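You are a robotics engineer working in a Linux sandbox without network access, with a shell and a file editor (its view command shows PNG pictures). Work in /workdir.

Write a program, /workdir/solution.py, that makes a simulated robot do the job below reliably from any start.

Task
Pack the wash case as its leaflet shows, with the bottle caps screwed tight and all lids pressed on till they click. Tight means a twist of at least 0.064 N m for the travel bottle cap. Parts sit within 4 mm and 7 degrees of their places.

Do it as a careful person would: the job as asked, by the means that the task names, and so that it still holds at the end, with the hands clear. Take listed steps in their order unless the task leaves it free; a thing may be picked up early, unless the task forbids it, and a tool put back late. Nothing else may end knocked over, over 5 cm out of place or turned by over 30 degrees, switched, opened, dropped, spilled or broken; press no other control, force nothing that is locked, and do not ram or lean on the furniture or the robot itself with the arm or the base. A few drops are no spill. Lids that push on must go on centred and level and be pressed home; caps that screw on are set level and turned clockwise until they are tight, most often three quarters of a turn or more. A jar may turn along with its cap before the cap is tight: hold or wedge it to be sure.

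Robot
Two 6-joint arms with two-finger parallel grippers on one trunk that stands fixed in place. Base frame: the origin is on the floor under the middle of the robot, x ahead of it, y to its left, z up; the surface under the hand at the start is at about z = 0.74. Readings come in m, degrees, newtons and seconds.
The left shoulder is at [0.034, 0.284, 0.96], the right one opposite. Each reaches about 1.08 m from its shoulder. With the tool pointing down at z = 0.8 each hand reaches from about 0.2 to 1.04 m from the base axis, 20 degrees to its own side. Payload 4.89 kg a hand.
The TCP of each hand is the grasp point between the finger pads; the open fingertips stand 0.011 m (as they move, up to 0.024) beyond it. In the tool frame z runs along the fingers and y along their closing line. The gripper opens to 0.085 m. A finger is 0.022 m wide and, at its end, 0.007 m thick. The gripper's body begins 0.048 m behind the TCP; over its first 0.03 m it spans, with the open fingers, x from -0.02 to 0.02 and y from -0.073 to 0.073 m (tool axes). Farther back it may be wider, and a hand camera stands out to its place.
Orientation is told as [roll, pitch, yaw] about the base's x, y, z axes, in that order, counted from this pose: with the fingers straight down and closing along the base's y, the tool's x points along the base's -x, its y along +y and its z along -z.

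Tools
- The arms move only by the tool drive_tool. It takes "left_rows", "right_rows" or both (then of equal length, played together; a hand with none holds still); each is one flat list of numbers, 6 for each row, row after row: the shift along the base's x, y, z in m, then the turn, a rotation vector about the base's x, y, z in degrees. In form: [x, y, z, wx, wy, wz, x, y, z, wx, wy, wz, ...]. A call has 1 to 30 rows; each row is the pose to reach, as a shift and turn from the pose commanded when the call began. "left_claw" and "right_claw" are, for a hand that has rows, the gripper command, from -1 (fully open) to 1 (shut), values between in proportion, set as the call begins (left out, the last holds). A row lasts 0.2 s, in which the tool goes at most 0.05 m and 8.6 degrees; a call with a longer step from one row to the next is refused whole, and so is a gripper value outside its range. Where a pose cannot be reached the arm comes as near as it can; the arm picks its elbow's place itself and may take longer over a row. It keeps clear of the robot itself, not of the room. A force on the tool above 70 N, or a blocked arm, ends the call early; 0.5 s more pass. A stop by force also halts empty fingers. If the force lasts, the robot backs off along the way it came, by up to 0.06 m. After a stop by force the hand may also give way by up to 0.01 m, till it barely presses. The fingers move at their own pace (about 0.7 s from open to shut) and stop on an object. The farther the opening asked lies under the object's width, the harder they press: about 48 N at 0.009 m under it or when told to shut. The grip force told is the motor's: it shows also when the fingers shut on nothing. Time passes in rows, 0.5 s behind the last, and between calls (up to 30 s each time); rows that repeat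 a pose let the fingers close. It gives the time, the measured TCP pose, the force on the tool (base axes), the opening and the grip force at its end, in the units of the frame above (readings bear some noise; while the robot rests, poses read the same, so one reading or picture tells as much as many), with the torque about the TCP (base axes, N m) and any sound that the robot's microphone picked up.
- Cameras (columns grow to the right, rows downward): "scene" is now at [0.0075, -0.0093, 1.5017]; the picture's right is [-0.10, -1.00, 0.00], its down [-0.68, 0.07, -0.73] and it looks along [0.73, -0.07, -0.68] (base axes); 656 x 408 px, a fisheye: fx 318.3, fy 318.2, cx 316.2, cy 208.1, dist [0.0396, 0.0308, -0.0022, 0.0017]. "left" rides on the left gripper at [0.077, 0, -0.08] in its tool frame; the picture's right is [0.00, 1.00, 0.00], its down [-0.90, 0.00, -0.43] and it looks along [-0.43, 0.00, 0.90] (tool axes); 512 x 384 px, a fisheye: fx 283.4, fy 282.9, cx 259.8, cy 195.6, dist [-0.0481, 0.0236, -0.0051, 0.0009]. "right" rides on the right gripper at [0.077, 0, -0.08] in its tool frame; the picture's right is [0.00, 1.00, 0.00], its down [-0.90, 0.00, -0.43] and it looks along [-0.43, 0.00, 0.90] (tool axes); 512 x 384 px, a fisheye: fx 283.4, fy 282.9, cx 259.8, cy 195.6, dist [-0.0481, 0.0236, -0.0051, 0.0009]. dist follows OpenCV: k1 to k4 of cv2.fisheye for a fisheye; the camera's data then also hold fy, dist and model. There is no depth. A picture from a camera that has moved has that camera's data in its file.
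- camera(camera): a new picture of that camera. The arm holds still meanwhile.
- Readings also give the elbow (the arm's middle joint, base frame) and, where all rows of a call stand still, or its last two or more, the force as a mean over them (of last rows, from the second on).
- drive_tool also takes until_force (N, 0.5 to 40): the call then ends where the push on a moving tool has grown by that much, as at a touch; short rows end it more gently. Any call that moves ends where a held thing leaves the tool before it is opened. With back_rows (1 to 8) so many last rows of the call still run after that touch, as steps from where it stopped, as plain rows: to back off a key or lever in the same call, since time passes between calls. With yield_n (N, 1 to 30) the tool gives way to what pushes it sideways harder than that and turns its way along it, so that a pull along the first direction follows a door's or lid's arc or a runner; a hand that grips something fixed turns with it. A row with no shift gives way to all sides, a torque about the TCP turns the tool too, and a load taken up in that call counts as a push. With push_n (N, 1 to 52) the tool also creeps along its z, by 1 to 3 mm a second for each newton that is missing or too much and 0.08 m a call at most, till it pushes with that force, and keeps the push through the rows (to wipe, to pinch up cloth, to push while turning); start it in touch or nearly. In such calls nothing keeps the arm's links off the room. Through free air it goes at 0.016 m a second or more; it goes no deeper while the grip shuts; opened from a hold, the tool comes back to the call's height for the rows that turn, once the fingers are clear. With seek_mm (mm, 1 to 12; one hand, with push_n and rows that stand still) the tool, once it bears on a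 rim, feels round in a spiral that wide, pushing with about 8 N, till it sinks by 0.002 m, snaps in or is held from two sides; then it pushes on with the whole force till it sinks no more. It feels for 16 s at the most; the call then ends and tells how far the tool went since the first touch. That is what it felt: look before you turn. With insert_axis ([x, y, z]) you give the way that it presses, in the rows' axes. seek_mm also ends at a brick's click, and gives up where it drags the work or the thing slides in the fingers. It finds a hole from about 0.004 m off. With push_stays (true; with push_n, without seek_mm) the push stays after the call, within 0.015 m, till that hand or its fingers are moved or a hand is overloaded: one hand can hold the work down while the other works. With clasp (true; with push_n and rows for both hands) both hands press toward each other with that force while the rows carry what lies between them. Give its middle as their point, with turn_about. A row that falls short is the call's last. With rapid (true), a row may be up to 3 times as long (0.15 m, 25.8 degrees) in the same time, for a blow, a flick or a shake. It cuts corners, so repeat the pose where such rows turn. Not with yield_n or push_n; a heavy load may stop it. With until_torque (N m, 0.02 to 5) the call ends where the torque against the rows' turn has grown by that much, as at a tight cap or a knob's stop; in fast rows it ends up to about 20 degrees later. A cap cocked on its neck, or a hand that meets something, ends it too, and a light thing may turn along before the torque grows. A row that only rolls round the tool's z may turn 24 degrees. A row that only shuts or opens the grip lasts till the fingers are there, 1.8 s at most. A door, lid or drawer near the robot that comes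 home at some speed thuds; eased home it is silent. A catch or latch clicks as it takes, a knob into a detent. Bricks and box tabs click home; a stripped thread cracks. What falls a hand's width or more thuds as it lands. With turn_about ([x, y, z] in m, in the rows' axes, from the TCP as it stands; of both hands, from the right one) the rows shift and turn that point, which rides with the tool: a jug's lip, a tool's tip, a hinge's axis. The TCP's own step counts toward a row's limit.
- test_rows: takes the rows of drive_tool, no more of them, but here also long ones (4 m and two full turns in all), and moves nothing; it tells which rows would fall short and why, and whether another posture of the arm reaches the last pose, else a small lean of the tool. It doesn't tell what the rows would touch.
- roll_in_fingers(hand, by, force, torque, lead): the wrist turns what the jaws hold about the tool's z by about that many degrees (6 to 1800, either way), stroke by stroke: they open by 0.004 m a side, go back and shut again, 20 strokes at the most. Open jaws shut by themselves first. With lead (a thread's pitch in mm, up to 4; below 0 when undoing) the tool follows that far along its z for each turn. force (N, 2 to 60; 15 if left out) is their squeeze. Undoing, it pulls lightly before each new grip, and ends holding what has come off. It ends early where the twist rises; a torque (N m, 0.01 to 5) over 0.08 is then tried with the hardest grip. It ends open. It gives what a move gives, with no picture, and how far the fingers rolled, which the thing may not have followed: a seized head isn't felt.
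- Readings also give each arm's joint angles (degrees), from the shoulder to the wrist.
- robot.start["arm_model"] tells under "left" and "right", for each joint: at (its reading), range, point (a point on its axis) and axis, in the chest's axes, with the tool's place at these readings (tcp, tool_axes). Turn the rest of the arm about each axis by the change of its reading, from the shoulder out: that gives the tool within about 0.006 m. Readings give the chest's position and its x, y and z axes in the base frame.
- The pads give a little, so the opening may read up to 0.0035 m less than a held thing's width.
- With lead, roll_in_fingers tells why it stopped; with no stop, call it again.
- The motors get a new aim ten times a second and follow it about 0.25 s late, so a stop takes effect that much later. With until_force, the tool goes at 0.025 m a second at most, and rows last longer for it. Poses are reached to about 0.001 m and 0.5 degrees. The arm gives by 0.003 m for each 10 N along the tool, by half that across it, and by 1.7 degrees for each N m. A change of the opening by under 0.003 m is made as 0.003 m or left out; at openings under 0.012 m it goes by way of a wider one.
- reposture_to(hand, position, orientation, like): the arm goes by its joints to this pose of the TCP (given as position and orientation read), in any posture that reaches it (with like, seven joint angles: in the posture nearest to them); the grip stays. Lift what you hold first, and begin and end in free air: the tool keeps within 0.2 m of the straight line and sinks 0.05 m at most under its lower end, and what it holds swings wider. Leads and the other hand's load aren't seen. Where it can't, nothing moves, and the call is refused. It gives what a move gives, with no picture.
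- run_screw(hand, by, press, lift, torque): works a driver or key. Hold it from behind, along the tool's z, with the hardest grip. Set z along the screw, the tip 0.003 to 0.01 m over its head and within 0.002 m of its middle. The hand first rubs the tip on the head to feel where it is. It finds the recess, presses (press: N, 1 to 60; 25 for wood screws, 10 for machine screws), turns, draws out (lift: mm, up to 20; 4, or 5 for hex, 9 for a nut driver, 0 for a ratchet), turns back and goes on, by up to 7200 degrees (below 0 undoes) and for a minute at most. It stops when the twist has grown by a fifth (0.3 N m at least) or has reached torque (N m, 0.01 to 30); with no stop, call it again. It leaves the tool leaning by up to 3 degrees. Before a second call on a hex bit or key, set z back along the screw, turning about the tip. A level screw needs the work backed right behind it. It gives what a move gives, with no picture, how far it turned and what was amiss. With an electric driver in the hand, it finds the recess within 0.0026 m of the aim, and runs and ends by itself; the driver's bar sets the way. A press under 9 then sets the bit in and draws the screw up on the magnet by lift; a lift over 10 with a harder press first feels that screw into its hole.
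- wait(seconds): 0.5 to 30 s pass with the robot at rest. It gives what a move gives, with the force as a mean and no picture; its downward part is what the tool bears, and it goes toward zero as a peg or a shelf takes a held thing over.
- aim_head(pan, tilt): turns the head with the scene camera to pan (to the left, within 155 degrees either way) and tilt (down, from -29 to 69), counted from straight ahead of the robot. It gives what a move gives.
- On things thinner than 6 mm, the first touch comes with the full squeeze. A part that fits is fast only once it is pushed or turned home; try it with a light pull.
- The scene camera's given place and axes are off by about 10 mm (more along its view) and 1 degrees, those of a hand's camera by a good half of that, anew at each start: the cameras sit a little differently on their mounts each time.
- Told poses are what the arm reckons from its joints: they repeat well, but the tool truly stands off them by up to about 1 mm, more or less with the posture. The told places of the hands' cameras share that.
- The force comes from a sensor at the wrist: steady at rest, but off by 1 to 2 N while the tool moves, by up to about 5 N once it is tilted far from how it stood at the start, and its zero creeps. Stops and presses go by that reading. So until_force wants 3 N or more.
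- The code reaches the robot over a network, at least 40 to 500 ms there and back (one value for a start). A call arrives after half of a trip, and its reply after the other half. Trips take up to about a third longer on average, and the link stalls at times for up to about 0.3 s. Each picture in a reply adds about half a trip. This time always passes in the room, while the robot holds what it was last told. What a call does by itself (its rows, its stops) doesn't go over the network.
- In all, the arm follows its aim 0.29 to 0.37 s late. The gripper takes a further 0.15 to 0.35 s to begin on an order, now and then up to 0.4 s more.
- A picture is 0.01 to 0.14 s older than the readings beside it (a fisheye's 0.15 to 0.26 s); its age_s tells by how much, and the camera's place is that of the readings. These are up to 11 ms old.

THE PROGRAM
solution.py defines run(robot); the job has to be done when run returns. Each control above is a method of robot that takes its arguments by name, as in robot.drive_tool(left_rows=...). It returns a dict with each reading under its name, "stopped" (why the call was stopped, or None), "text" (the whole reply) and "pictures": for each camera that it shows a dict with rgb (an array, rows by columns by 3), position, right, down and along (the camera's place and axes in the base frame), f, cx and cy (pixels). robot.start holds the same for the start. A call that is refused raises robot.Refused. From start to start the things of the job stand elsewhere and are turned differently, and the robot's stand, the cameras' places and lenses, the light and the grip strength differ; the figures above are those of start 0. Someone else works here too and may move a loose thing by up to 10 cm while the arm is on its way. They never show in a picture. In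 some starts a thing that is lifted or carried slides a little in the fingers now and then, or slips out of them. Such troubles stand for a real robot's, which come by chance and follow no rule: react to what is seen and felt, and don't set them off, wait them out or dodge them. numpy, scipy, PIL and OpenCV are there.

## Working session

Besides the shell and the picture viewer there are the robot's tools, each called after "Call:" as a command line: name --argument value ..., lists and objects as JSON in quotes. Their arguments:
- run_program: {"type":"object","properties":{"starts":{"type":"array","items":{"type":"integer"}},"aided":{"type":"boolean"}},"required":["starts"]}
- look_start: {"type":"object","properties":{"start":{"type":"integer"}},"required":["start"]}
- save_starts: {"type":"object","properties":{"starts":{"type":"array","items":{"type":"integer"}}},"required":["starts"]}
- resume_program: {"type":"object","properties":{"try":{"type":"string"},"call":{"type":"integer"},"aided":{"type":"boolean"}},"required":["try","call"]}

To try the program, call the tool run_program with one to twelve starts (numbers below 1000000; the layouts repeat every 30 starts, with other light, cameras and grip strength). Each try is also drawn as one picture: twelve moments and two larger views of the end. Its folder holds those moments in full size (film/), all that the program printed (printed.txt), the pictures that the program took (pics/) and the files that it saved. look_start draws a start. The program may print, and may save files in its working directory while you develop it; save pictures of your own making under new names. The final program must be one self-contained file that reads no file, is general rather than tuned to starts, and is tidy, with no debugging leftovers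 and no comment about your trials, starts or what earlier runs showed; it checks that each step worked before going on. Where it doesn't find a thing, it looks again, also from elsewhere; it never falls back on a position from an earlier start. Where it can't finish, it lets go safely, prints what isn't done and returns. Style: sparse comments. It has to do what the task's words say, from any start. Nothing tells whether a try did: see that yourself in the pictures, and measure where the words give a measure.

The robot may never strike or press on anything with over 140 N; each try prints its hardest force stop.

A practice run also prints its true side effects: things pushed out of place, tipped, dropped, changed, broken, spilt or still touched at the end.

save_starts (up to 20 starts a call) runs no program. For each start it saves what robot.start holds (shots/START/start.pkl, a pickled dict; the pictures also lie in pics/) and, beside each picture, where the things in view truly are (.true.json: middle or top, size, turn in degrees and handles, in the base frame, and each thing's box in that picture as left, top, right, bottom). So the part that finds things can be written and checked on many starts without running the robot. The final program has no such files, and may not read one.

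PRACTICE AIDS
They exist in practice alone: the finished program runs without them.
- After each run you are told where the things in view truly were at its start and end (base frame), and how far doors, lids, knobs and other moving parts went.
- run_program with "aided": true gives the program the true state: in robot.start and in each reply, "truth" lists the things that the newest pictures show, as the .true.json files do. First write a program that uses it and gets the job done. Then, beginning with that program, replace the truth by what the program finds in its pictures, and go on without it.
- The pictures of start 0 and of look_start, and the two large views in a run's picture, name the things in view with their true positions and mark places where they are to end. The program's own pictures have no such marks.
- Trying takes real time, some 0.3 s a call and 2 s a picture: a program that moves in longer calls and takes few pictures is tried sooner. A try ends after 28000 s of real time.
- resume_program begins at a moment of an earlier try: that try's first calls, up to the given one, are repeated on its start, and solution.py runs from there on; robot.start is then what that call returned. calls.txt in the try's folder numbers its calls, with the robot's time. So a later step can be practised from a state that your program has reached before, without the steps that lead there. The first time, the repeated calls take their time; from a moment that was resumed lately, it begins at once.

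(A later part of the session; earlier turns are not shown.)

```bash
cd /workdir; cat dev/src/10_base.py dev/src/20_parts.py
```

```text
"""Packs the wash case as its leaflet shows, guided by the hand cameras and by touch."""
from dataclasses import dataclass, field
from functools import lru_cache

import cv2
import numpy as np
from scipy.spatial.transform import Rotation

MM = 0.001
TABLE = 0.74
UP = np.array([0.0, 0.0, 1.0])
FINGERS_DOWN = np.diag([-1.0, 1.0, -1.0, 1.0])


class Trouble(Exception):
    """A step did not work out."""


class Moved(Trouble):
    """Things no longer stand as they did when the step was planned."""


# ---------------------------------------------------------------- poses

def frame(shift=(0, 0, 0), turn=(0, 0, 0)):
    """Pose from a shift in metres and a rotation vector in degrees."""
    pose = np.eye(4)
    pose[:3, :3] = cv2.Rodrigues(np.radians(np.asarray(turn, float)))[0]
    pose[:3, 3] = shift
    return pose


def upright(x=0.0, y=0.0, z=0.0, yaw=0.0):
    return frame((x, y, z), (0, 0, yaw))


def tool_pose(position, yaw, pitch=0.0, roll=0.0):
    return upright(*position, yaw) @ frame(turn=(0, pitch, 0)) @ frame(turn=(roll, 0, 0)) @ FINGERS_DOWN


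def tool_angles(pose):
    return Rotation.from_matrix((pose @ FINGERS_DOWN)[:3, :3]).as_euler("ZYX", degrees=True)


def shifted(pose, shift):
    moved = np.array(pose)
    moved[..., :3, 3] += shift
    return moved


def lifted(pose, height):
    return shifted(pose, np.multiply.outer(height, UP))


def turn_between(a, b):
    return Rotation.from_matrix(b[:3, :3] @ a[:3, :3].T).as_rotvec(degrees=True)


def put(pose, points):
    return points @ np.swapaxes(pose[..., :3, :3], -1, -2) + pose[..., None, :3, 3]


def yaw_of(pose):
    return np.degrees(np.arctan2(pose[1, 0], pose[0, 0]))


def lean_of(pose):
    return np.degrees(np.arccos(np.clip(pose[2, 2], -1, 1)))


def wrap(angle):
    return (angle + 180) % 360 - 180


def norm(v):
    return np.linalg.norm(v, axis=-1)


def unit(v):
    return v / np.maximum(norm(v), 1e-12)[..., None]


def dot(a, b):
    return (a * b).sum(-1)


inverse = np.linalg.inv
# ---------------------------------------------------------------- the things, in millimetres

CIRCLE = np.array([(np.cos(angle), np.sin(angle)) for angle in (np.arange(40) + 0.5) * np.pi / 20])


class Solid:
    """A rounded box or cylinder; each level is a height and how far the side is set in there."""

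    def __init__(self, half_x, half_y, radius, levels, x=0.0, y=0.0):
        corners = np.sign(CIRCLE) * (half_x - radius, half_y - radius) + (x, y)
        self.points = MM * np.vstack([np.c_[corners + (radius - inset) * CIRCLE, np.full(40, z)]
                                      for z, inset in levels])
        low, high = levels[0][0], levels[-1][0]
        self.middle = MM * np.array([x, y, (low + high) / 2])
        self.core = MM * np.array([half_x - radius, half_y - radius])
        self.radius, self.half_height = MM * radius, MM * (high - low) / 2

    def distance(self, points):
        offset = np.abs(points - self.middle)
        x, y = offset[..., 0] - self.core[0], offset[..., 1] - self.core[1]
        side = np.hypot(np.maximum(x, 0), np.maximum(y, 0)) + np.minimum(np.maximum(x, y), 0) - self.radius
        top = offset[..., 2] - self.half_height
        return np.hypot(np.maximum(side, 0), np.maximum(top, 0)) + np.minimum(np.maximum(side, top), 0)


def cylinder(radius, levels, x=0.0, y=0.0):
    return Solid(radius, radius, radius, levels, x, y)


@dataclass
class Hold:
    """A way to grip a part: its width there, the height of the fingertips, the way across it."""
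    width: float
    tips: float
    yaw: float = 0.0
    aside: float = 0.0
    cost: float = 0.0


@dataclass
class Kind:
    colour: str
    seen: list
    holds: list = field(default_factory=list)
    squeeze: float = 8.0
    oblong: bool = False
    unseen: list = field(default_factory=list)
    holes: list = field(default_factory=list)

    def __post_init__(self):
        self.solids = self.seen + self.unseen
        self.points = np.vstack([solid.points for solid in self.solids])
        self.height = self.points[:, 2].max()
        self.radius = norm(self.points[:, :2]).max()

    def distance(self, points):
        return np.min([solid.distance(points) for solid in self.solids], axis=0)


def bottle(colour):
    return Kind(colour, [cylinder(18, [(0, 1), (1, 0), (64, 0), (70, 5)]), cylinder(10.5, [(70, 0), (83, 0)])],
                [Hold(36, 42)])


def pot(colour):
    return Kind(colour, [cylinder(21, [(0, 1), (1, 0), (20.5, 0)]), cylinder(17.3, [(20, 0), (27.8, 0)])],
                [Hold(42, 11.5)])


TUBE = Kind("teal", [cylinder(12.6, [(0, 2), (2, 0), (94, 0), (96.8, 1.2), (98, 4)])], [Hold(25.5, 68)])
CAP = Kind("white", [cylinder(15, [(0, 0), (19.5, 0), (20.5, 1)])], [Hold(30, 6)])
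POT_LID = Kind("white", [cylinder(21, [(0, 0), (15.6, 0), (16.3, 0.7)])], [Hold(42, 3.5)])
DISH = Kind("red", [Solid(40, 28, 5, [(0, 1.4), (1.4, 0), (10, 0)]), Solid(36.8, 24.8, 2, [(10, 0), (18.5, 0)])],
            [Hold(73.5, 11.5, 90, aside, abs(aside) / 30) for aside in (0, -15, 15)], oblong=True)
SOAP = Kind("soap", [Solid(31, 19, 7.5, [(0, 7), (2, 2), (7, 0), (17, 0), (22, 2), (24, 7)])],
            [Hold(62, 10, 90), Hold(38, 10, cost=0.5)], squeeze=4.5, oblong=True)
DISH_LID = Kind("red", [Solid(39.9, 27.9, 5, [(0, 0.5), (0.5, 0), (17.6, 0), (20.4, 1.2), (21.6, 4)])],
                [Hold(80, 10, 90, aside, abs(aside) / 30) for aside in (0, -19, 19)], oblong=True)
CASE_LID = Kind("navy", [Solid(39.1, 6.4, 1, [(105.3, 0), (114, 0)])]
                + [Solid(4.5, 6.4, 1, [(90, 0), (106, 0)], x) for x in (-34.6, 34.6)],
                [Hold(13.5, 94)], squeeze=14, oblong=True, unseen=[Solid(109, 71.5, 8, [(0, 0), (90, 0)])])
CASE = Kind("tray", [Solid(105.2, 67.8, 6, [(25, 0), (34, 0)])], oblong=True,
            unseen=[Solid(109, 71.5, 8, [(0, 0), (25, 0)])],
            holes=[(-74.2, 32.3, 18.7), (-22.1, 32.3, 18.7), (30.1, 32.3, 18.7), (79.4, 32.3, 13.7)])


@dataclass
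class Seat:
    """Where a part's foot belongs on its host; how much higher it stands on the rim, and when just set in."""
    x: float
    y: float
    z: float
    rim: float
    loose: float = 0.0
    fasten: str = ""


# The leaflet's steps in their order: name, kind, host, seat.
PACKING = [
    ("shampoo bottle", bottle("pink"), "wash case", Seat(-74.2, 32.3, 8, 26)),
    ("shower gel bottle", bottle("green"), "wash case", Seat(-22.1, 32.3, 8, 26)),
    ("conditioner bottle", bottle("yellow"), "wash case", Seat(30.1, 32.3, 8, 26)),
    *[(f"{name} bottle's cap", CAP, f"{name} bottle", Seat(0, 0, 70, 13, 5, "screw"))
      for name in ("shampoo", "shower gel", "conditioner")],
    ("toothbrush tube", TUBE, "wash case", Seat(79.4, 32.3, 5, 29)),
    ("day cream pot", pot("orange"), "wash case", Seat(-74.2, -31.1, 25, 9)),
    ("night cream pot", pot("purple"), "wash case", Seat(-19.1, -31.1, 25, 9)),
    *[(f"{name} cream pot's lid", POT_LID, f"{name} cream pot", Seat(0, 0, 22, 6, 1, "press"))
      for name in ("day", "night")],
    ("soap dish", DISH, "wash case", Seat(54.1, -31.1, 26, 8)),
    ("soap", SOAP, "soap dish", Seat(0, 0, 5, 14, 4.5)),
    ("soap dish lid", DISH_LID, "soap dish", Seat(0, 0, 12, 7, 1, "press")),
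    ("wash case lid", CASE_LID, "wash case", Seat(0, 0, 24, 10, 1, "press")),
]
```

```bash
cd /workdir; cat dev/src/30_view.py dev/src/35_fit.py dev/src/40_arm.py
```

```text
# ---------------------------------------------------------------- pictures

# Log red/green and log blue/green against the table's wood: a span, its tolerance, the least brightness.
COLOURS = {
    "wood": ((0.03, -0.05), (-0.02, 0.04), 0.03, -1.0),
    "pink": ((0.20, 0.35), (0.65, 0.57), 0.07, -1.5),
    "green": ((-0.50, 0.03), (-0.95, -0.10), 0.08, -1.8),
    "yellow": ((-0.03, -0.45), (0.02, -1.30), 0.08, -1.5),
    "orange": ((0.22, -0.25), (0.50, -0.85), 0.08, -1.8),
    "peach": ((0.11, -0.02), (0.26, -0.10), 0.035, -0.4),
    "purple": ((0.03, 0.60), (0.22, 1.15), 0.08, -1.8),
    "teal": ((-0.70, 0.26), (-1.20, 0.30), 0.08, -1.8),
    "red": ((0.45, 0.20), (1.10, 0.24), 0.08, -1.5),
    "soap": ((-0.13, 0.115), (-0.165, 0.16), 0.02, -0.6),
    "white": ((-0.16, 0.235), (-0.205, 0.285), 0.02, -0.6),
    "tray": ((-0.25, 0.34), (-0.285, 0.37), 0.02, -0.7),
    "navy": ((-0.31, 0.47), (-0.42, 0.68), 0.05, -2.2),
}

# What glare or shade can make of a colour, and how far that counts.
ALIKE = {"white": {"soap": 0.6}, "red": {"pink": 0.8}, "orange": {"peach": 0.9, "red": 0.6}}


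def label_colours(rgb):
    logs = np.log(cv2.GaussianBlur(rgb, (0, 0), 0.8) + 8)
    tone = np.dstack([logs[..., 0] - logs[..., 1], logs[..., 2] - logs[..., 1], logs.max(-1)])
    sample = tone[::3, ::3].reshape(-1, 3)
    sample = sample[sample[:, 2] > 3.7]
    wood = np.array([0.205, -0.30, 4.7])
    for spread in (0.2, 0.12, 0.08):
        near = norm(sample[:, :2] - wood[:2]) < spread
        if near.sum() > 100:
            wood = np.median(sample[near], axis=0)
    a, b, light = cv2.split((tone - wood).astype(np.float32))
    best = np.full(a.shape, 3.0, np.float32)
    labels = np.full(a.shape, -1, np.int8)
    for index, ((a0, b0), (a1, b1), tolerance, darkest) in enumerate(COLOURS.values()):
        da, db = a1 - a0, b1 - b0
        along = np.clip(((a - a0) * da + (b - b0) * db) / (da * da + db * db), 0, 1)
        miss = np.hypot(a - a0 - along * da, b - b0 - along * db) / tolerance
        better = (miss < best) & (light > darkest)
        best[better], labels[better] = miss[better], index
    return labels, light


class View:
    """A picture with its lens and place; a hand's picture also knows where the fingers were."""

    def __init__(self, picture, hand=None):
        self.rgb = np.asarray(picture["rgb"], np.float32)
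        self.labels, self.light = label_colours(self.rgb)
        u, _, v = np.linalg.svd(np.c_[picture["right"], picture["down"], picture["along"]])
        self.told = frame(picture["position"])
        self.told[:3, :3] = u @ v
        self.focus = np.array([picture["f"], picture["fy"]])
        self.centre = np.array([picture["cx"], picture["cy"]])
        self.lens = np.r_[np.asarray(picture["dist"], float)[::-1], 1.0]
        self.hand = hand
        if hand:
            self.tool, self.opening = hand.pose, hand.opening

    @property
    def pose(self):
        return self.told @ self.hand.mount if self.hand else self.told

    def project(self, points):
        pose = self.pose
        local = (points - pose[:3, 3]) @ pose[:3, :3]
        off_axis = np.hypot(local[..., 0], local[..., 1]) + 1e-12
        angle = np.minimum(np.arctan2(off_axis, local[..., 2]), 1.7)
        bent = angle * np.polyval(self.lens, angle * angle)
        return self.centre + self.focus * local[..., :2] * (bent / off_axis)[..., None]

    def remoteness(self, point):
        """The distance to a point, counted longer towards the picture's edge; infinite outside it."""
        half = np.array(self.labels.shape[::-1]) / 2
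        offset = self.project(point) - half
        inside = (np.abs(offset) < half).all()
        return norm(self.pose[:3, 3] - point) * (1 + (norm(offset) / 260) ** 2) if inside else np.inf

    def where(self, colour):
        weights = {colour: 1.0, **ALIKE.get(colour, {})}
        return np.array([weights.get(name, 0) for name in COLOURS] + [0], np.float32)[self.labels]

    def cover(self, clouds, grow=0):
        """Mask of the pixels that convex point clouds cover."""
        mask = np.zeros(self.labels.shape, np.uint8)
        for cloud in clouds:
            hull = cv2.convexHull(self.project(cloud).astype(np.float32))
            cv2.fillConvexPoly(mask, np.round(hull * 8).astype(np.int32), 1, shift=3)
        if grow:
            mask = cv2.dilate(mask, cv2.getStructuringElement(cv2.MORPH_ELLIPSE, (2 * grow + 1,) * 2))
        return mask


def sample(image, pixels, outside=0.0, smooth=cv2.INTER_LINEAR):
    return cv2.remap(image, pixels.astype(np.float32), None, smooth, borderValue=outside)
# ---------------------------------------------------------------- fitting shapes to pictures

def outline(view, kind, pose, count=90):
    """Points along a thing's silhouette, with its direction there, in the base frame."""
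    to_camera = inverse(view.pose) @ pose
    hulls = []
    for solid in kind.seen:
        local = put(to_camera, solid.points)
        if local[:, 2].min() < 0.01:
            return np.zeros((0, 3)), np.zeros((0, 3))
        flat = local[:, :2] / local[:, 2:]
        order = cv2.convexHull(flat.astype(np.float32), returnPoints=False).ravel()
        order = np.r_[order, order[0]]
        hulls.append((solid.points[order], flat[order]))
    spacing = sum(norm(np.diff(flat, axis=0)).sum() for _, flat in hulls) / (3 * count)
    points, directions = [], []
    for ring, seen in hulls:
        run = np.r_[0, np.cumsum(norm(np.diff(seen, axis=0)))]
        marks = np.arange(spacing / 2, run[-1], spacing)
        here = np.stack([np.interp(marks, run, axis) for axis in ring.T], -1)
        along = unit(np.diff(ring, axis=0)[np.searchsorted(run, marks) - 1])
        local = put(to_camera, here)
        keep = np.ones(len(here), bool)
        for other, flat in hulls:
            if other is not ring:
                sides = unit(np.diff(flat, axis=0))
                offset = (local[:, :2] / local[:, 2:])[:, None] - flat[:-1]
                keep &= (sides[:, 0] * offset[..., 1] - sides[:, 1] * offset[..., 0]).min(1) < -0.002
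        points.append(here[keep])
        directions.append(along[keep])
    chosen = np.linspace(0, sum(map(len, points)), count, endpoint=False).astype(int)
    points, directions = [np.vstack(points)[chosen]], [np.vstack(directions)[chosen]]
    for x, y, radius in kind.holes:
        points.append(np.c_[MM * ((x, y) + radius * CIRCLE), np.full(len(CIRCLE), kind.height)])
        directions.append(np.c_[CIRCLE[:, ::-1] * (-1, 1), np.zeros(len(CIRCLE))])
    return put(pose, np.vstack(points)), np.vstack(directions) @ pose[:3, :3].T


def trace(view, own, hidden, points, directions, reach):
    """Looks across an outline for the edge of the colour `own`.

    Gives the visible points, their normals in the picture, and the pixels of the edge (NaN if none).
    """
    pixels = view.project(points)
    height, width = hidden.shape
    column, row = np.clip(np.round(pixels).astype(int), 0, (width - 1, height - 1)).T
    shown = (hidden[row, column] == 0) & (np.abs(pixels - (width / 2, height / 2)) < (width / 2 - 5, height / 2 - 5)).all(1)
    points, pixels = points[shown], pixels[shown]
    if not len(points):
        return points, pixels, pixels
    normals = unit(view.project(points + 1e-4 * directions[shown]) - pixels)[:, ::-1] * (1, -1)
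    steps = np.arange(-reach - 4, reach + 4.1, 0.5)
    line = pixels[:, None] + normals[:, None] * steps[:, None]
    colour = sample(view.rgb, line, smooth=cv2.INTER_CUBIC)
    colour = (colour + np.roll(colour, 1, 1) + np.roll(colour, -1, 1)) / 3
    own = cv2.blur(sample(own, line), (4, 1))
    change = np.roll(colour, -1, 1) - np.roll(colour, 1, 1)
    # Shading changes brightness, the edge changes hue too: brightness counts less.
    brighter = dot(change, unit(np.roll(colour, 4, 1) + 1))
    strength = np.sqrt(np.maximum(dot(change, change) - 0.92 * brighter ** 2, 0))
    before, after = np.roll(strength, 1, 1), np.roll(strength, -1, 1)
    contrast = np.roll(own, 5, 1) - 0.8 * np.roll(own, -5, 1)
    usable = (strength >= before) & (strength > after) & (contrast > 0.3) & (strength > 1.5)
    usable &= (np.abs(steps) <= reach) & (sample(hidden, line, 1) == 0)
    score = usable * contrast * np.sqrt(strength) * np.exp(-0.5 * (steps / reach) ** 2)
    best = np.arange(len(points)), score.argmax(1)
    bend = np.minimum(before[best] + after[best] - 2 * strength[best], -1e-6)
    offset = steps[best[1]] + 0.25 * (before[best] - after[best]) / bend
    return points, normals, pixels + normals * np.where(usable[best], offset, np.nan)[:, None]


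@dataclass
class Fit:
    pose: np.ndarray
    shown: int
    matched: int

    @property
    def share(self):
        return self.matched / (self.shown + 5)

    @property
    def sure(self):
        return self.matched >= 28 and self.share >= 0.52

    @property
    def absent(self):
        return self.shown >= 45 and self.share < 0.25


def fit(kind, pose, views, masks, give, about=None, floor=0.0, reach=12.0, calibrate=False):
    """Moves `pose` till the outline lies on the edges in all views.

    `give` is how far it is expected to move along (mm) and round (degrees) the axes of `about`.
    With `calibrate`, the mount of the views' camera is corrected as well.
    """
    about = pose if about is None else about
    relative = inverse(about) @ pose
    scale = np.r_[give, np.array([8, 8, 8, 1, 1, 1]) * calibrate] * np.tile(np.repeat([MM, np.pi / 180], 3), 2)
    owns = [view.where(kind.colour) for view in views]
    state = np.zeros(12)
    hand = views[0].hand
    mount = hand.mount if calibrate else None
    for span in np.maximum(reach * 0.6 ** np.arange(np.ceil(np.log(reach / 2) / np.log(1 / 0.6)) + 2), 2):
        rows, misses, shown = [], [], 0
        for view, own, hidden in zip(views, owns, masks):
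            points, directions = outline(view, kind, pose, 160 if kind is CASE else 90)
            above = points[:, 2] > floor
            points, normals, edges = trace(view, own, hidden, points[above], directions[above], span)
            shown += len(points)
            found = np.isfinite(edges[:, 0])
            points, normals, edges = points[found], normals[found], edges[found]
            pixels = view.project(points)
            slope = dot(view.project(points + 1e-5 * np.eye(3)[:, None]) - pixels, normals).T / 1e-5
            pivot, camera = (pose @ inverse(relative))[:3, 3], view.pose
            rows.append(np.c_[slope @ about[:3, :3], np.cross(points - pivot, slope) @ about[:3, :3],
                              -slope @ camera[:3, :3], -np.cross(points - camera[:3, 3], slope) @ camera[:3, :3]])
            misses.append(dot(edges - pixels, normals))
        rows, misses = np.vstack(rows) * scale, np.concatenate(misses)
        step = np.zeros(12)
        for tolerance in (1.0, 0.5, 0.25, 0.25):
            weighted = rows.T / (1 + ((misses - rows @ step) / (span * tolerance)) ** 2)
            step = np.linalg.solve(weighted @ rows + np.eye(12), weighted @ misses - state)
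        state += step
        change = state * scale
        pose = about @ frame(change[:3], np.degrees(change[3:6])) @ relative
        if calibrate:
            hand.mount = mount @ frame(change[6:9], np.degrees(change[9:]))
    return Fit(pose, shown, int((np.abs(misses - rows @ step) < 1.1).sum()))
# ---------------------------------------------------------------- the arm and the gripper

def tip_reach(opening):
    """How far the fingertips stand beyond the TCP."""
    return np.sqrt(0.0575 ** 2 - (opening / 2 - 0.0055) ** 2) - 0.033


def link(sections, spacing):
    """Surface points of a bar through sections (half width in x, y from, y to, z), all in mm."""
    sections = np.array(sections, float)
    points = []
    for start, end in zip(sections, sections[1:]):
        for half, inner, outer, z in np.linspace(start, end, int(np.abs(end - start).max() / spacing) + 2):
            points += [(x, y, z) for x in np.linspace(-half, half, int(2 * half / spacing) + 2) for y in (inner, outer)]
    return MM * np.array(points)


@lru_cache(maxsize=None)
def gripper(opening):
    """The gripper's convex pieces as point clouds in the tool frame."""
    pad, tip = opening / 2 / MM, tip_reach(opening) / MM
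    elbow = 73 - 0.0021 * (85 - 2 * pad) ** 2
    finger = [link([(11, pad, pad + 7.5, tip), (11, pad, pad + 7.5, tip - 38)], 7),
              link([(7.5, pad + 7, pad + 13, tip - 6), (7.5, pad + 7, pad + 13, tip - 40)], 8),
              link([(18, pad + 2, pad + 14, tip - 38), (16, pad + 1, pad + 31, tip - 45),
                    (15, pad + 18, pad + 33, tip - 54)], 9),
              link([(15, pad + 18, pad + 33, tip - 54), (15, elbow - 18, elbow, tip - 92)], 15),
              link([(20, pad + 1, pad + 15, tip - 44), (20, 6, 21, -75)], 20)]
    palm = link([(16, -18, 18, -48), (20, -42, 42, -78)], 16)
    return finger + [piece * (1, -1, 1) for piece in finger] + [palm]


# The hand's body, its camera and the block opposite, as spheres in the tool frame.
HAND_SPHERES = MM * np.array([(0, 0, -125, 46), (0, 0, -165, 44), (0, 0, -205, 44), (78, 0, -96, 21),
                              (52, 0, -110, 12), (-42, 0, -92, 21), (-42, 0, -108, 21)])


def hand_points(opening, load=None):
    """Middles and radii of spheres that stand for the hand and what it holds."""
    points = np.vstack(gripper(opening) + ([] if load is None else [load]) + [HAND_SPHERES[:, :3]])
    return points, np.r_[np.zeros(len(points) - len(HAND_SPHERES)), HAND_SPHERES[:, 3]]


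def grasp(hold, turn, tilt):
    """The tool's pose in the frame of a part that it grips, tilted about the closing line."""
    off_middle = np.clip(tilt / 4, -6, 6)
    height = hold.tips + (11 - abs(off_middle)) * abs(np.sin(np.radians(tilt)))
    return (upright(0, hold.aside * MM, height * MM) @ tool_pose((0, 0, 0), hold.yaw + turn, tilt)
            @ frame((off_middle * MM, 0, -tip_reach(hold.width * MM))))


@dataclass
class Posture:
    """What the arm does for each of some tool poses."""
    reachable: np.ndarray
    bend: np.ndarray
    wrist: np.ndarray
    yaw: np.ndarray
    joints: np.ndarray


def posture(side, poses):
    axis, across = poses[..., :3, 2], poses[..., :3, 0]
    base = np.array([0.06, 0.42 * side, 0.96])
    outer = poses[..., :3, 3] - 0.2422 * axis
    span = outer - base
    heading = (np.arctan2(span[..., 1], span[..., 0])
               + side * np.arcsin(np.minimum(0.134 / norm(span[..., :2]), 1)))
    ahead = np.stack([np.cos(heading), np.sin(heading), 0 * heading], -1)
    normal = np.cross(UP, ahead)
    middle_axis = unit(np.cross(axis, normal))
    inner = outer - 0.1 * middle_axis
    out, up = dot(inner - base, ahead), inner[..., 2] - base[2]
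    bend = np.arccos(np.clip((out ** 2 + up ** 2 - 0.425 ** 2 - 0.392 ** 2) / (2 * 0.425 * 0.392), -1, 1))
    shoulder = np.arctan2(out, up) - np.arctan2(0.392 * np.sin(bend), 0.425 + 0.392 * np.cos(bend))
    elbow = base + 0.425 * (np.sin(shoulder)[..., None] * ahead + np.cos(shoulder)[..., None] * UP)
    forearm_end = inner + 0.134 * side * normal
    wrist = np.degrees(np.arctan2(dot(np.cross(middle_axis, across), axis), -dot(middle_axis, across)))
    yaw = np.degrees(np.arctan2(-poses[..., 0, 1], poses[..., 1, 1]))
    yaw = wrist + np.degrees(heading) + wrap(yaw - wrist - np.degrees(heading))
    bend = np.degrees(bend)
    reachable = (bend > 14) & (bend < 135) & (np.abs(wrist) < 168) & (np.abs(dot(axis, normal)) < 0.92)
    joints = np.stack([outer, inner, forearm_end, (2 * forearm_end + elbow) / 3, elbow], -2)
    return Posture(reachable, bend, wrist, yaw, joints)
```

```bash
cd /workdir; cat dev/src/45_world.py dev/src/50_hand.py
```

```text
# ---------------------------------------------------------------- the table and what stands on it

TABLE_SIZE = np.array([0.60, 1.05])


def plan_grid(pose, size, cell, z):
    """Points of a level grid round `pose`; rows run along its x."""
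    x, y = np.meshgrid(*(np.arange(-(n // 2), n // 2 + 1) * cell for n in np.round(np.divide(size, cell))),
                       indexing="ij")
    return put(pose, np.stack([x, y, np.full(x.shape, z - pose[2, 3])], -1))


def find_table(views, guess=None):
    """Pose of the table top: the rectangle of its size that holds the most wood."""
    marks = [np.where(view.labels == 0, 1, -0.05 * (view.light > -0.6)).astype(np.float32) for view in views]
    stages = [(0.01, 2.0, 30, 0.6)] * (guess is None) + [(0.004, 0.5, 5, 0.05), (0.002, 0.15, 3, 0.008)]
    pose = upright(0.7, 0, TABLE) if guess is None else guess
    for cell, step, steps, slack in stages:
        size = np.round(TABLE_SIZE / cell / 2).astype(int) * 2 + 1
        extent = TABLE_SIZE + 2 * slack + (0.9 if slack > 0.1 else 0.06)
        grid = plan_grid(pose, extent, cell, TABLE)
        wood = sum(sample(mark, view.project(grid)) for view, mark in zip(views, marks))
        middle = (np.array(wood.shape[::-1]) - 1) / 2
        best = -np.inf
        for yaw in np.arange(-steps, steps + 1) * step:
            turned = cv2.warpAffine(wood, cv2.getRotationMatrix2D(middle, -yaw, 1), wood.shape[::-1])
            held = cv2.blur(turned, tuple(size[::-1]), borderType=cv2.BORDER_CONSTANT)
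            _, most, _, at = cv2.minMaxLoc(held)
            if most > best:
                best, found = most, pose @ upright(yaw=yaw) @ upright(*((at - middle)[::-1] * cell))
        pose = found
    return pose if best > 0.2 else None


def find_leaflet(views, table):
    """Pose of the middle of the leaflet's lower edge: the foremost place of its size that hides the wood."""
    best = -np.inf
    for yaw in np.arange(-15, 16, 1.5):
        pose = table @ upright(0.19, 0, 0, yaw)
        grid = plan_grid(pose, (0.36, 0.64), 0.004, TABLE)
        wood = np.max([sample(view.where("wood"), view.project(grid)) for view in views], axis=0)
        score = -cv2.blur(wood, (103, 47)) - 0.004 * np.arange(len(grid))[:, None] / 4
        score = score[23:-23, 52:-52]
        if score.max() > best:
            at = np.unravel_index(score.argmax(), score.shape)
            best, found = score.max(), upright(*grid[23:, 52:][at], yaw_of(pose)) @ upright(-0.093)
    return found


# The walls in the table's frame, and the leaflet on its stand in its own.
BACK_WALL, LEFT_WALL, LEFT_WALL_END = 0.325, 0.548, -0.64
LEAFLET_SLOPE, LEAFLET_HEIGHT, LEAFLET_HALF_WIDTH, LEAFLET_DEPTH = 0.52, 0.27, 0.215, 0.195
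LEAFLET = np.array([(x, y, z) for z in np.linspace(0, LEAFLET_HEIGHT, 6) for x in (LEAFLET_SLOPE * z, LEAFLET_DEPTH)
                    for y in np.linspace(-LEAFLET_HALF_WIDTH, LEAFLET_HALF_WIDTH, 8)])

# How far a pose is expected to be off: along (mm) and round (degrees) the thing's own axes.
NEARLY = np.array([6, 6, 0, 0, 0, 8])
ROUGHLY = np.array([15, 15, 0, 0, 0, 8])
SEATED = np.array([0.7, 0.7, 0, 0, 0, 0.7])


class Thing:
    """A part on the table, in the case or in a hand; its pose is None while it is not known."""

    def __init__(self, name, kind, host=None, seat=None):
        self.name, self.kind, self.host, self.seat = name, kind, host, seat
        self.parent = self.local = self.last_seen = self.hold = None
        self.seen_from = np.inf
        self.sought = self.done = False

    @property
    def pose(self):
        if self.parent is None:
            return self.local
        return None if self.parent.pose is None else self.parent.pose @ self.local

    def set(self, pose, parent=None):
        self.parent = parent
        self.local = inverse(parent.pose) @ pose if parent else pose

    def lose(self):
        self.last_seen = self.middle if self.pose is not None else self.last_seen
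        self.set(None)
        self.seen_from, self.sought = np.inf, False

    @property
    def middle(self):
        return put(self.pose, self.kind.seen[0].middle[None])[0]

    @property
    def home(self):
        return self.host.pose @ frame(MM * np.array([self.seat.x, self.seat.y, self.seat.z]))

    def stands_on(self, other):
        return isinstance(self.parent, Thing) and (self.parent is other or self.parent.stands_on(other))

    @property
    def floor(self):
        """The height under which the tray hides it."""
        return TABLE + CASE.height + 0.5 * MM if isinstance(self.parent, Thing) else 0.0

    def clouds(self):
        return [np.maximum(put(self.pose, solid.points), (-9, -9, self.floor)) for solid in self.kind.solids]


class World:
    def __init__(self, things):
        self.things = things
        self.table = self.leaflet = None

    def known(self):
        return [thing for thing in self.things if thing.pose is not None]

    def missing(self):
        return [thing for thing in self.things if thing.local is None]

    def standing(self):
        return [thing for thing in self.known() if not isinstance(thing.parent, Hand)]

    def skyline(self):
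        tops = [put(thing.pose, thing.kind.points)[:, 2].max() for thing in self.standing()]
        return max(tops + [TABLE + CASE_LID.height]) + 0.014

    def on_table(self, points, margin=0.0):
        return (np.abs(put(inverse(self.table), points)[..., :2]) < TABLE_SIZE / 2 - margin).all(-1)

    def room_gap(self, points):
        x, y, _ = np.moveaxis(put(inverse(self.table), points), -1, 0)
        walls = np.minimum(np.maximum(LEFT_WALL - y, LEFT_WALL_END - x), BACK_WALL - x)
        x, y, z = np.moveaxis(put(inverse(self.leaflet), points), -1, 0)
        face = (LEAFLET_SLOPE * z - x) / np.hypot(1, LEAFLET_SLOPE)
        return np.minimum(walls, np.max([face, np.abs(y) - LEAFLET_HALF_WIDTH, z - LEAFLET_HEIGHT], axis=0))

    def crowding(self, hand, poses, opening, load=None, ignore=None, margin=0.5 * MM):
        """A cost for each tool pose that grows as the arm nears things; infinite if out of reach or touching."""
        cost = np.full(len(poses), np.inf)
        arm = posture(hand.side, poses)
        index = np.flatnonzero(arm.reachable)
        local, radii = hand_points(opening, load)
        points = np.concatenate([put(poses[index], local), arm.joints[index]], 1)
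        radii = np.r_[radii, np.full(arm.joints.shape[1], 0.06)]
        room = (self.room_gap(points) - radii).min(1)
        lowest = points[..., 2] - radii
        fine = (room > 7 * MM) & (lowest.min(1) > TABLE + 1.5 * MM)
        index, points, room, lowest = index[fine], points[fine], room[fine], lowest[fine]
        total = (np.maximum(0.03 - room, 0) / 0.012) ** 2 + (np.maximum(28 - arm.bend[index], 0) / 14) ** 2
        total += (np.maximum(np.abs(arm.wrist[index]) - 140, 0) / 25) ** 2
        for thing in self.standing():
            if thing is not ignore:
                middle = put(thing.pose, UP[None] * thing.kind.height / 2)[0]
                reach = np.hypot(thing.kind.radius, thing.kind.height / 2) + 0.01
                rows, columns = np.nonzero(lowest < middle[2] + reach)
                near = norm(points[rows, columns] - middle) < reach + radii[columns]
                rows, columns = rows[near], columns[near]
                gaps = thing.kind.distance(put(inverse(thing.pose), points[rows, columns])) - radii[columns]
                gap = np.ones(len(index))
                np.minimum.at(gap, rows, gaps)
                total += np.where(gap > margin, (np.maximum(7 * MM - gap, 0) / (4 * MM)) ** 2, np.inf)
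        cost[index] = total
        return cost

    @staticmethod
    def fingers(view):
        pieces = [put(view.tool, piece) for piece in gripper(view.opening)] if view.hand else []
        return view.cover(pieces, 3 if view.hand and view.hand.calibrated else 14)

    def hidden(self, view, thing):
        """Mask of where the picture cannot show the thing's outline."""
        points = np.vstack(thing.clouds()[:len(thing.kind.seen)])[::7]
        rays = np.linspace(points, view.pose[:3, 3], 48)[1:]
        clouds = []
        for other in self.known():
            if other is not thing:
                in_front = not thing.stands_on(other) and other.kind.distance(put(inverse(other.pose), rays)).min() < 4 * MM
                if in_front or other.stands_on(thing) or other.kind.colour == thing.kind.colour:
                    clouds += other.clouds()
        return view.cover(clouds, 2) | self.fingers(view)

    def measure(self, thing, views, give, guess=None, **options):
        """Fits the thing to the views that show it best; its known pose stays as it is."""
        known = thing.local
        if guess is not None:
            thing.set(guess, thing.parent)
        pose, middle = thing.pose, thing.middle
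        views = [view for view in sorted(views, key=lambda view: view.remoteness(middle))[:4]
                 if view.remoteness(middle) < 1.2]
        masks = [self.hidden(view, thing) for view in views]
        thing.local = known
        if not views:
            return Fit(pose, 0, 0)
        give = give * np.array([1, 1, 1, 1, 1, thing.kind.oblong])
        return fit(thing.kind, pose, views, masks, give, floor=thing.floor, **options)

    def candidates(self, kind, views, count):
        """Upright poses on the table at which the kind's colour fills its shape, and little round it."""
        cell = 4 * MM if kind is CASE else 2.5 * MM
        clouds = [put(self.leaflet, LEAFLET)] + [cloud for thing in self.known() for cloud in thing.clouds()]
        frees = [1 - (view.cover(clouds, 1) | self.fingers(view)).astype(np.float32) for view in views]
        shape = kind.seen[0]
        layers = []
        for level in (0.9,) if kind.oblong else (-0.9, 0.9):
            grid = plan_grid(self.table, TABLE_SIZE, cell, TABLE + shape.middle[2] + shape.half_height * level)
            own = shown = 0
            for view, free in zip(views, frees):
                pixels = view.project(grid)
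                own, shown = own + sample(view.where(kind.colour) * free, pixels), shown + sample(free, pixels)
            layers.append((own, shown))
        filled = np.mean([own / (shown + 0.25) for own, shown in layers], axis=0)
        size = 2 * (norm(shape.core) + shape.radius)
        best, yaws = np.zeros(filled.shape), np.zeros(filled.shape)
        for yaw in range(0, 180, 6) if kind.oblong else (0,):
            depth = shape.distance(plan_grid(upright(yaw=-yaw), (size + 0.03,) * 2, cell, shape.middle[2]))
            inner, outer = depth < 0, (depth > 5 * MM) & (depth < 14 * MM)
            patch = inner / inner.sum() - 0.5 * outer / outer.sum()
            score = cv2.filter2D(filled, -1, patch, borderType=cv2.BORDER_CONSTANT)
            yaws[score > best] = yaw
            best = np.maximum(best, score)
        best *= self.on_table(grid, 0.4 * shape.radius)
        found = []
        while len(found) < count and best.max() > 0.2:
            at = np.unravel_index(best.argmax(), best.shape)
            found.append(upright(*grid[at][:2], TABLE, yaw_of(self.table) + yaws[at]))
            best[norm(grid - grid[at]) < max(0.6 * size, 0.025)] = 0
        return found

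    def search(self, views, things=None):
        """Looks for the missing things in the views, the large and plain ones first."""
        for thing in sorted(things or self.missing(), key=lambda t: (t.kind.colour == "white", -t.kind.radius)):
            guesses = self.candidates(thing.kind, views, 5 if thing.kind.colour == "white" else 3)
            if thing.kind is CASE:
                guesses += [guess @ upright(yaw=180) for guess in guesses]
            fits = [self.measure(thing, views, ROUGHLY, guess, reach=14 if thing.kind is CASE else 8)
                    for guess in guesses]
            fits = [found for found in fits if found.sure and self.plausible(thing, found.pose, views)]
            if fits:
                thing.set(max(fits, key=lambda found: found.share).pose)
                thing.seen_from = min(view.remoteness(thing.middle) for view in views)

    def plausible(self, thing, pose, views):
        """Whether the place is free, and whether a red part is hollow just if it should be."""
        middle = put(pose, thing.kind.seen[0].middle[None])
        if any(other.kind.distance(put(inverse(other.pose), middle))[0] < 3 * MM for other in self.standing()):
            return False
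        return thing.kind.colour != "red" or (hollowness(pose, views) > 0.12) == (thing.kind is DISH)

    def observe(self, view):
        """Checks the loose things that the view shows, and looks for those that are missing."""
        for thing in self.standing():
            remoteness = view.remoteness(thing.middle)
            if thing.parent is None and remoteness < 0.55:
                found = self.measure(thing, [view], NEARLY, reach=8)
                moved = norm(found.pose[:3, 3] - thing.pose[:3, 3]) > 4 * MM
                if found.sure and (moved or remoteness < max(thing.seen_from, 0.3)):
                    thing.set(found.pose)
                    thing.seen_from = remoteness
                elif found.absent:
                    thing.lose()
        self.search([view])


def hollowness(pose, views):
    """How sharply the brightness changes across the top of a red part: little on the lid, much in the dish."""
    grid = plan_grid(pose, (0.068, 0.044), 2 * MM, pose[2, 3] + 0.02)
    for view in sorted(views, key=lambda view: view.remoteness(pose[:3, 3])):
        pixels = view.project(grid)
        red = cv2.erode(sample(view.where("red"), pixels), np.ones((3, 3))) > 0.7
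        if red.mean() > 0.35:
            return np.percentile(np.hypot(*np.gradient(sample(view.light, pixels)))[red], 90)
    return 0.0
# ---------------------------------------------------------------- moving a hand

class Hand:
    """One arm: its readings, the pose it was last told, and moves that keep clear of things."""

    def __init__(self, job, name):
        self.job, self.name, self.side = job, name, 1 if name == "left" else -1
        self.mount, self.calibrated = np.eye(4), False
        self.aim = self.pose
        self.parked = False

    def read(self, key):
        return np.asarray(self.job.reading[f"{self.name}_{key}"], float)

    @property
    def pose(self):
        return tool_pose(self.read("position"), *self.read("orientation")[::-1])

    @property
    def opening(self):
        return round(float(np.clip(self.read("grip_width"), 0, 0.085)), 4)

    @property
    def wrench(self):
        return np.r_[self.read("contact_force"), self.read("ft_torque")]

    @property
    def load(self):
        return next((thing for thing in self.job.world.things if thing.parent is self), None)

    def holds(self, hold):
        return self.read("grasp_force") > 6 and abs(self.opening / MM - hold.width) < 4.5

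    def load_points(self):
        return put(self.load.local, self.load.kind.points[::2]) if self.load else None

    def drive(self, poses, opening=None, free=True, **options):
        """Plays tool poses as rows; tells whether it got through without a stop."""
        poses = list(poses)
        while poses:
            rows = []
            while poses and len(rows) < 180 and norm(turn_between(self.aim, poses[0])) < 170:
                last = poses.pop(0)
                rows += [*(last[:3, 3] - self.aim[:3, 3]), *turn_between(self.aim, last)]
            order = {f"{self.name}_rows": [float(value) for value in rows], **options}
            if opening is not None:
                order[f"{self.name}_claw"] = float(np.clip(1 - 2 * opening / 0.085, -1, 1))
            self.job.note(self.job.robot.drive_tool(**order))
            if self.job.reading["stopped"]:
                self.aim = self.pose
                return False
            self.aim = last
        if free:
            miss, twist = self.pose[:3, 3] - self.aim[:3, 3], turn_between(self.aim, self.pose)
            share = 0.3 if norm(miss) < 1.5 * MM and norm(twist) < 1 else 1.0
            self.aim = frame(self.aim[:3, 3] + share * miss, share * twist) @ shifted(self.aim, -self.aim[:3, 3])
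        return True

    def between(self, start, goal, step=0.04):
        """Rows from one pose to another, turning the way that the wrist's range allows."""
        ends = np.array([np.r_[pose[:3, 3], posture(self.side, pose).yaw, tool_angles(pose)[1:]]
                         for pose in (start, goal)])
        change = ends[1] - ends[0]
        count = int(max(norm(change[:3]) / step, (abs(change[3]) + norm(change[4:])) / 8.2)) + 1
        return [tool_pose(row[:3], *row[3:]) for row in np.linspace(*ends, count + 1)[1:]]

    def go(self, goal, step=0.04, rest=0, **options):
        return self.drive(self.between(self.aim, goal, step) + [goal] * rest, **options)

    def grip(self, opening, free=True):
        self.drive([self.aim] * 5, opening, free)

    def raised(self, poses, opening, load=None):
        """The poses, lifted till hand and load pass over everything on the table."""
        points, radii = hand_points(opening, load)
        lowest = (put(poses, points)[..., 2] - radii).min(-1)
        return lifted(poses, np.maximum(self.job.world.skyline() - lowest, 0))

    def route(self, goal):
        world, load = self.job.world, self.load_points()
        hubs = put(world.table, np.array([(-0.36, 0.08 * self.side, 0.0), (-0.45, -0.15, 0.0)]))
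        ways = [[goal]]
        for hub in hubs:
            for early, late in ((0, 0.3), (0.3, 0), (0.3, 0.3), (0, 0.6), (0.6, 0), (0.6, 0.6), (1, 1)):
                for rise in (0, 0.04, 0.08):
                    ways.append([shifted(pose, share * (hub - pose[:3, 3]) * (1, 1, 0) + rise * (share > 0) * UP)
                                 for pose, share in ((self.aim, early), (goal, late))] + [goal])
        best, least = None, np.inf
        for way in ways:
            rows = []
            for start, end in zip([self.aim] + way, way):
                rows += self.between(start, end)
            rows = [*self.raised(np.array(rows[:-1] or rows), self.opening, load), goal]
            cost = world.crowding(self, np.array([self.aim] + rows), self.opening, load, margin=4 * MM)
            if np.isinf(cost[0]):
                cost[:3] = np.minimum(cost[:3], 9)
            if cost.max() < min(cost[0], 5) + cost[-1] + 1.5:
                return rows
            if cost.max() < least:
                best, least = rows, cost.max()
        if best is None:
            raise Trouble(f"the {self.name} hand finds no clear way")
        return best

    def travel(self, goal, opening=None):
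        self.parked = False
        self.rise()
        if not self.drive(self.route(goal) + [goal] * 2, opening):
            raise Trouble(f"the {self.name} hand was stopped on its way")

    def rise(self, rest=0):
        high = self.raised(self.pose, self.opening, self.load_points())
        if high[2, 3] - self.pose[2, 3] > 4 * MM:
            self.go(lifted(self.aim, high[2, 3] - self.aim[2, 3]), 0.02, rest)

    def park(self):
        if not self.parked:
            spots = np.array([tool_pose((x, y * self.side, 1.03), 0)
                              for x, y in ((0.42, 0.27), (0.36, 0.22), (0.42, 0.2), (0.3, 0.18))])
            self.travel(spots[self.job.world.crowding(self, spots, 0.085).argmin()])
            self.parked = True

    def viewpoint(self, target, distance, turn=0.0):
        """A free pose from which the camera sees the target from about this side and distance."""
        outward = unit((target - (0.06, 0.42 * self.side, 0)) * (1, 1, 0))
        heading = np.degrees(np.arctan2(outward[1], outward[0]))
        eye = np.array([0.077, 0, -0.08]) + distance * unit(np.array([-0.22, 0, 1]))
        options = np.array([(swing, lean) for swing in (0, 20, -20, 40, -40, 70, -70) for lean in range(0, 56, 8)])
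        poses = np.array([frame(target, lean * np.cross(outward, UP)) @ tool_pose((0, 0, 0), heading + turn + swing)
                          @ frame(-eye) for swing, lean in options])
        poses = self.raised(poses, self.opening, self.load_points())
        cost = self.job.world.crowding(self, poses, self.opening, self.load_points())
        cost += (options[:, 0] / 40) ** 2 + (options[:, 1] / 25) ** 2
        return poses[cost.argmin()] if np.isfinite(cost.min()) else None

    def picture(self):
        return View(self.job.robot.camera(camera=self.name)["pictures"][self.name], self)
```

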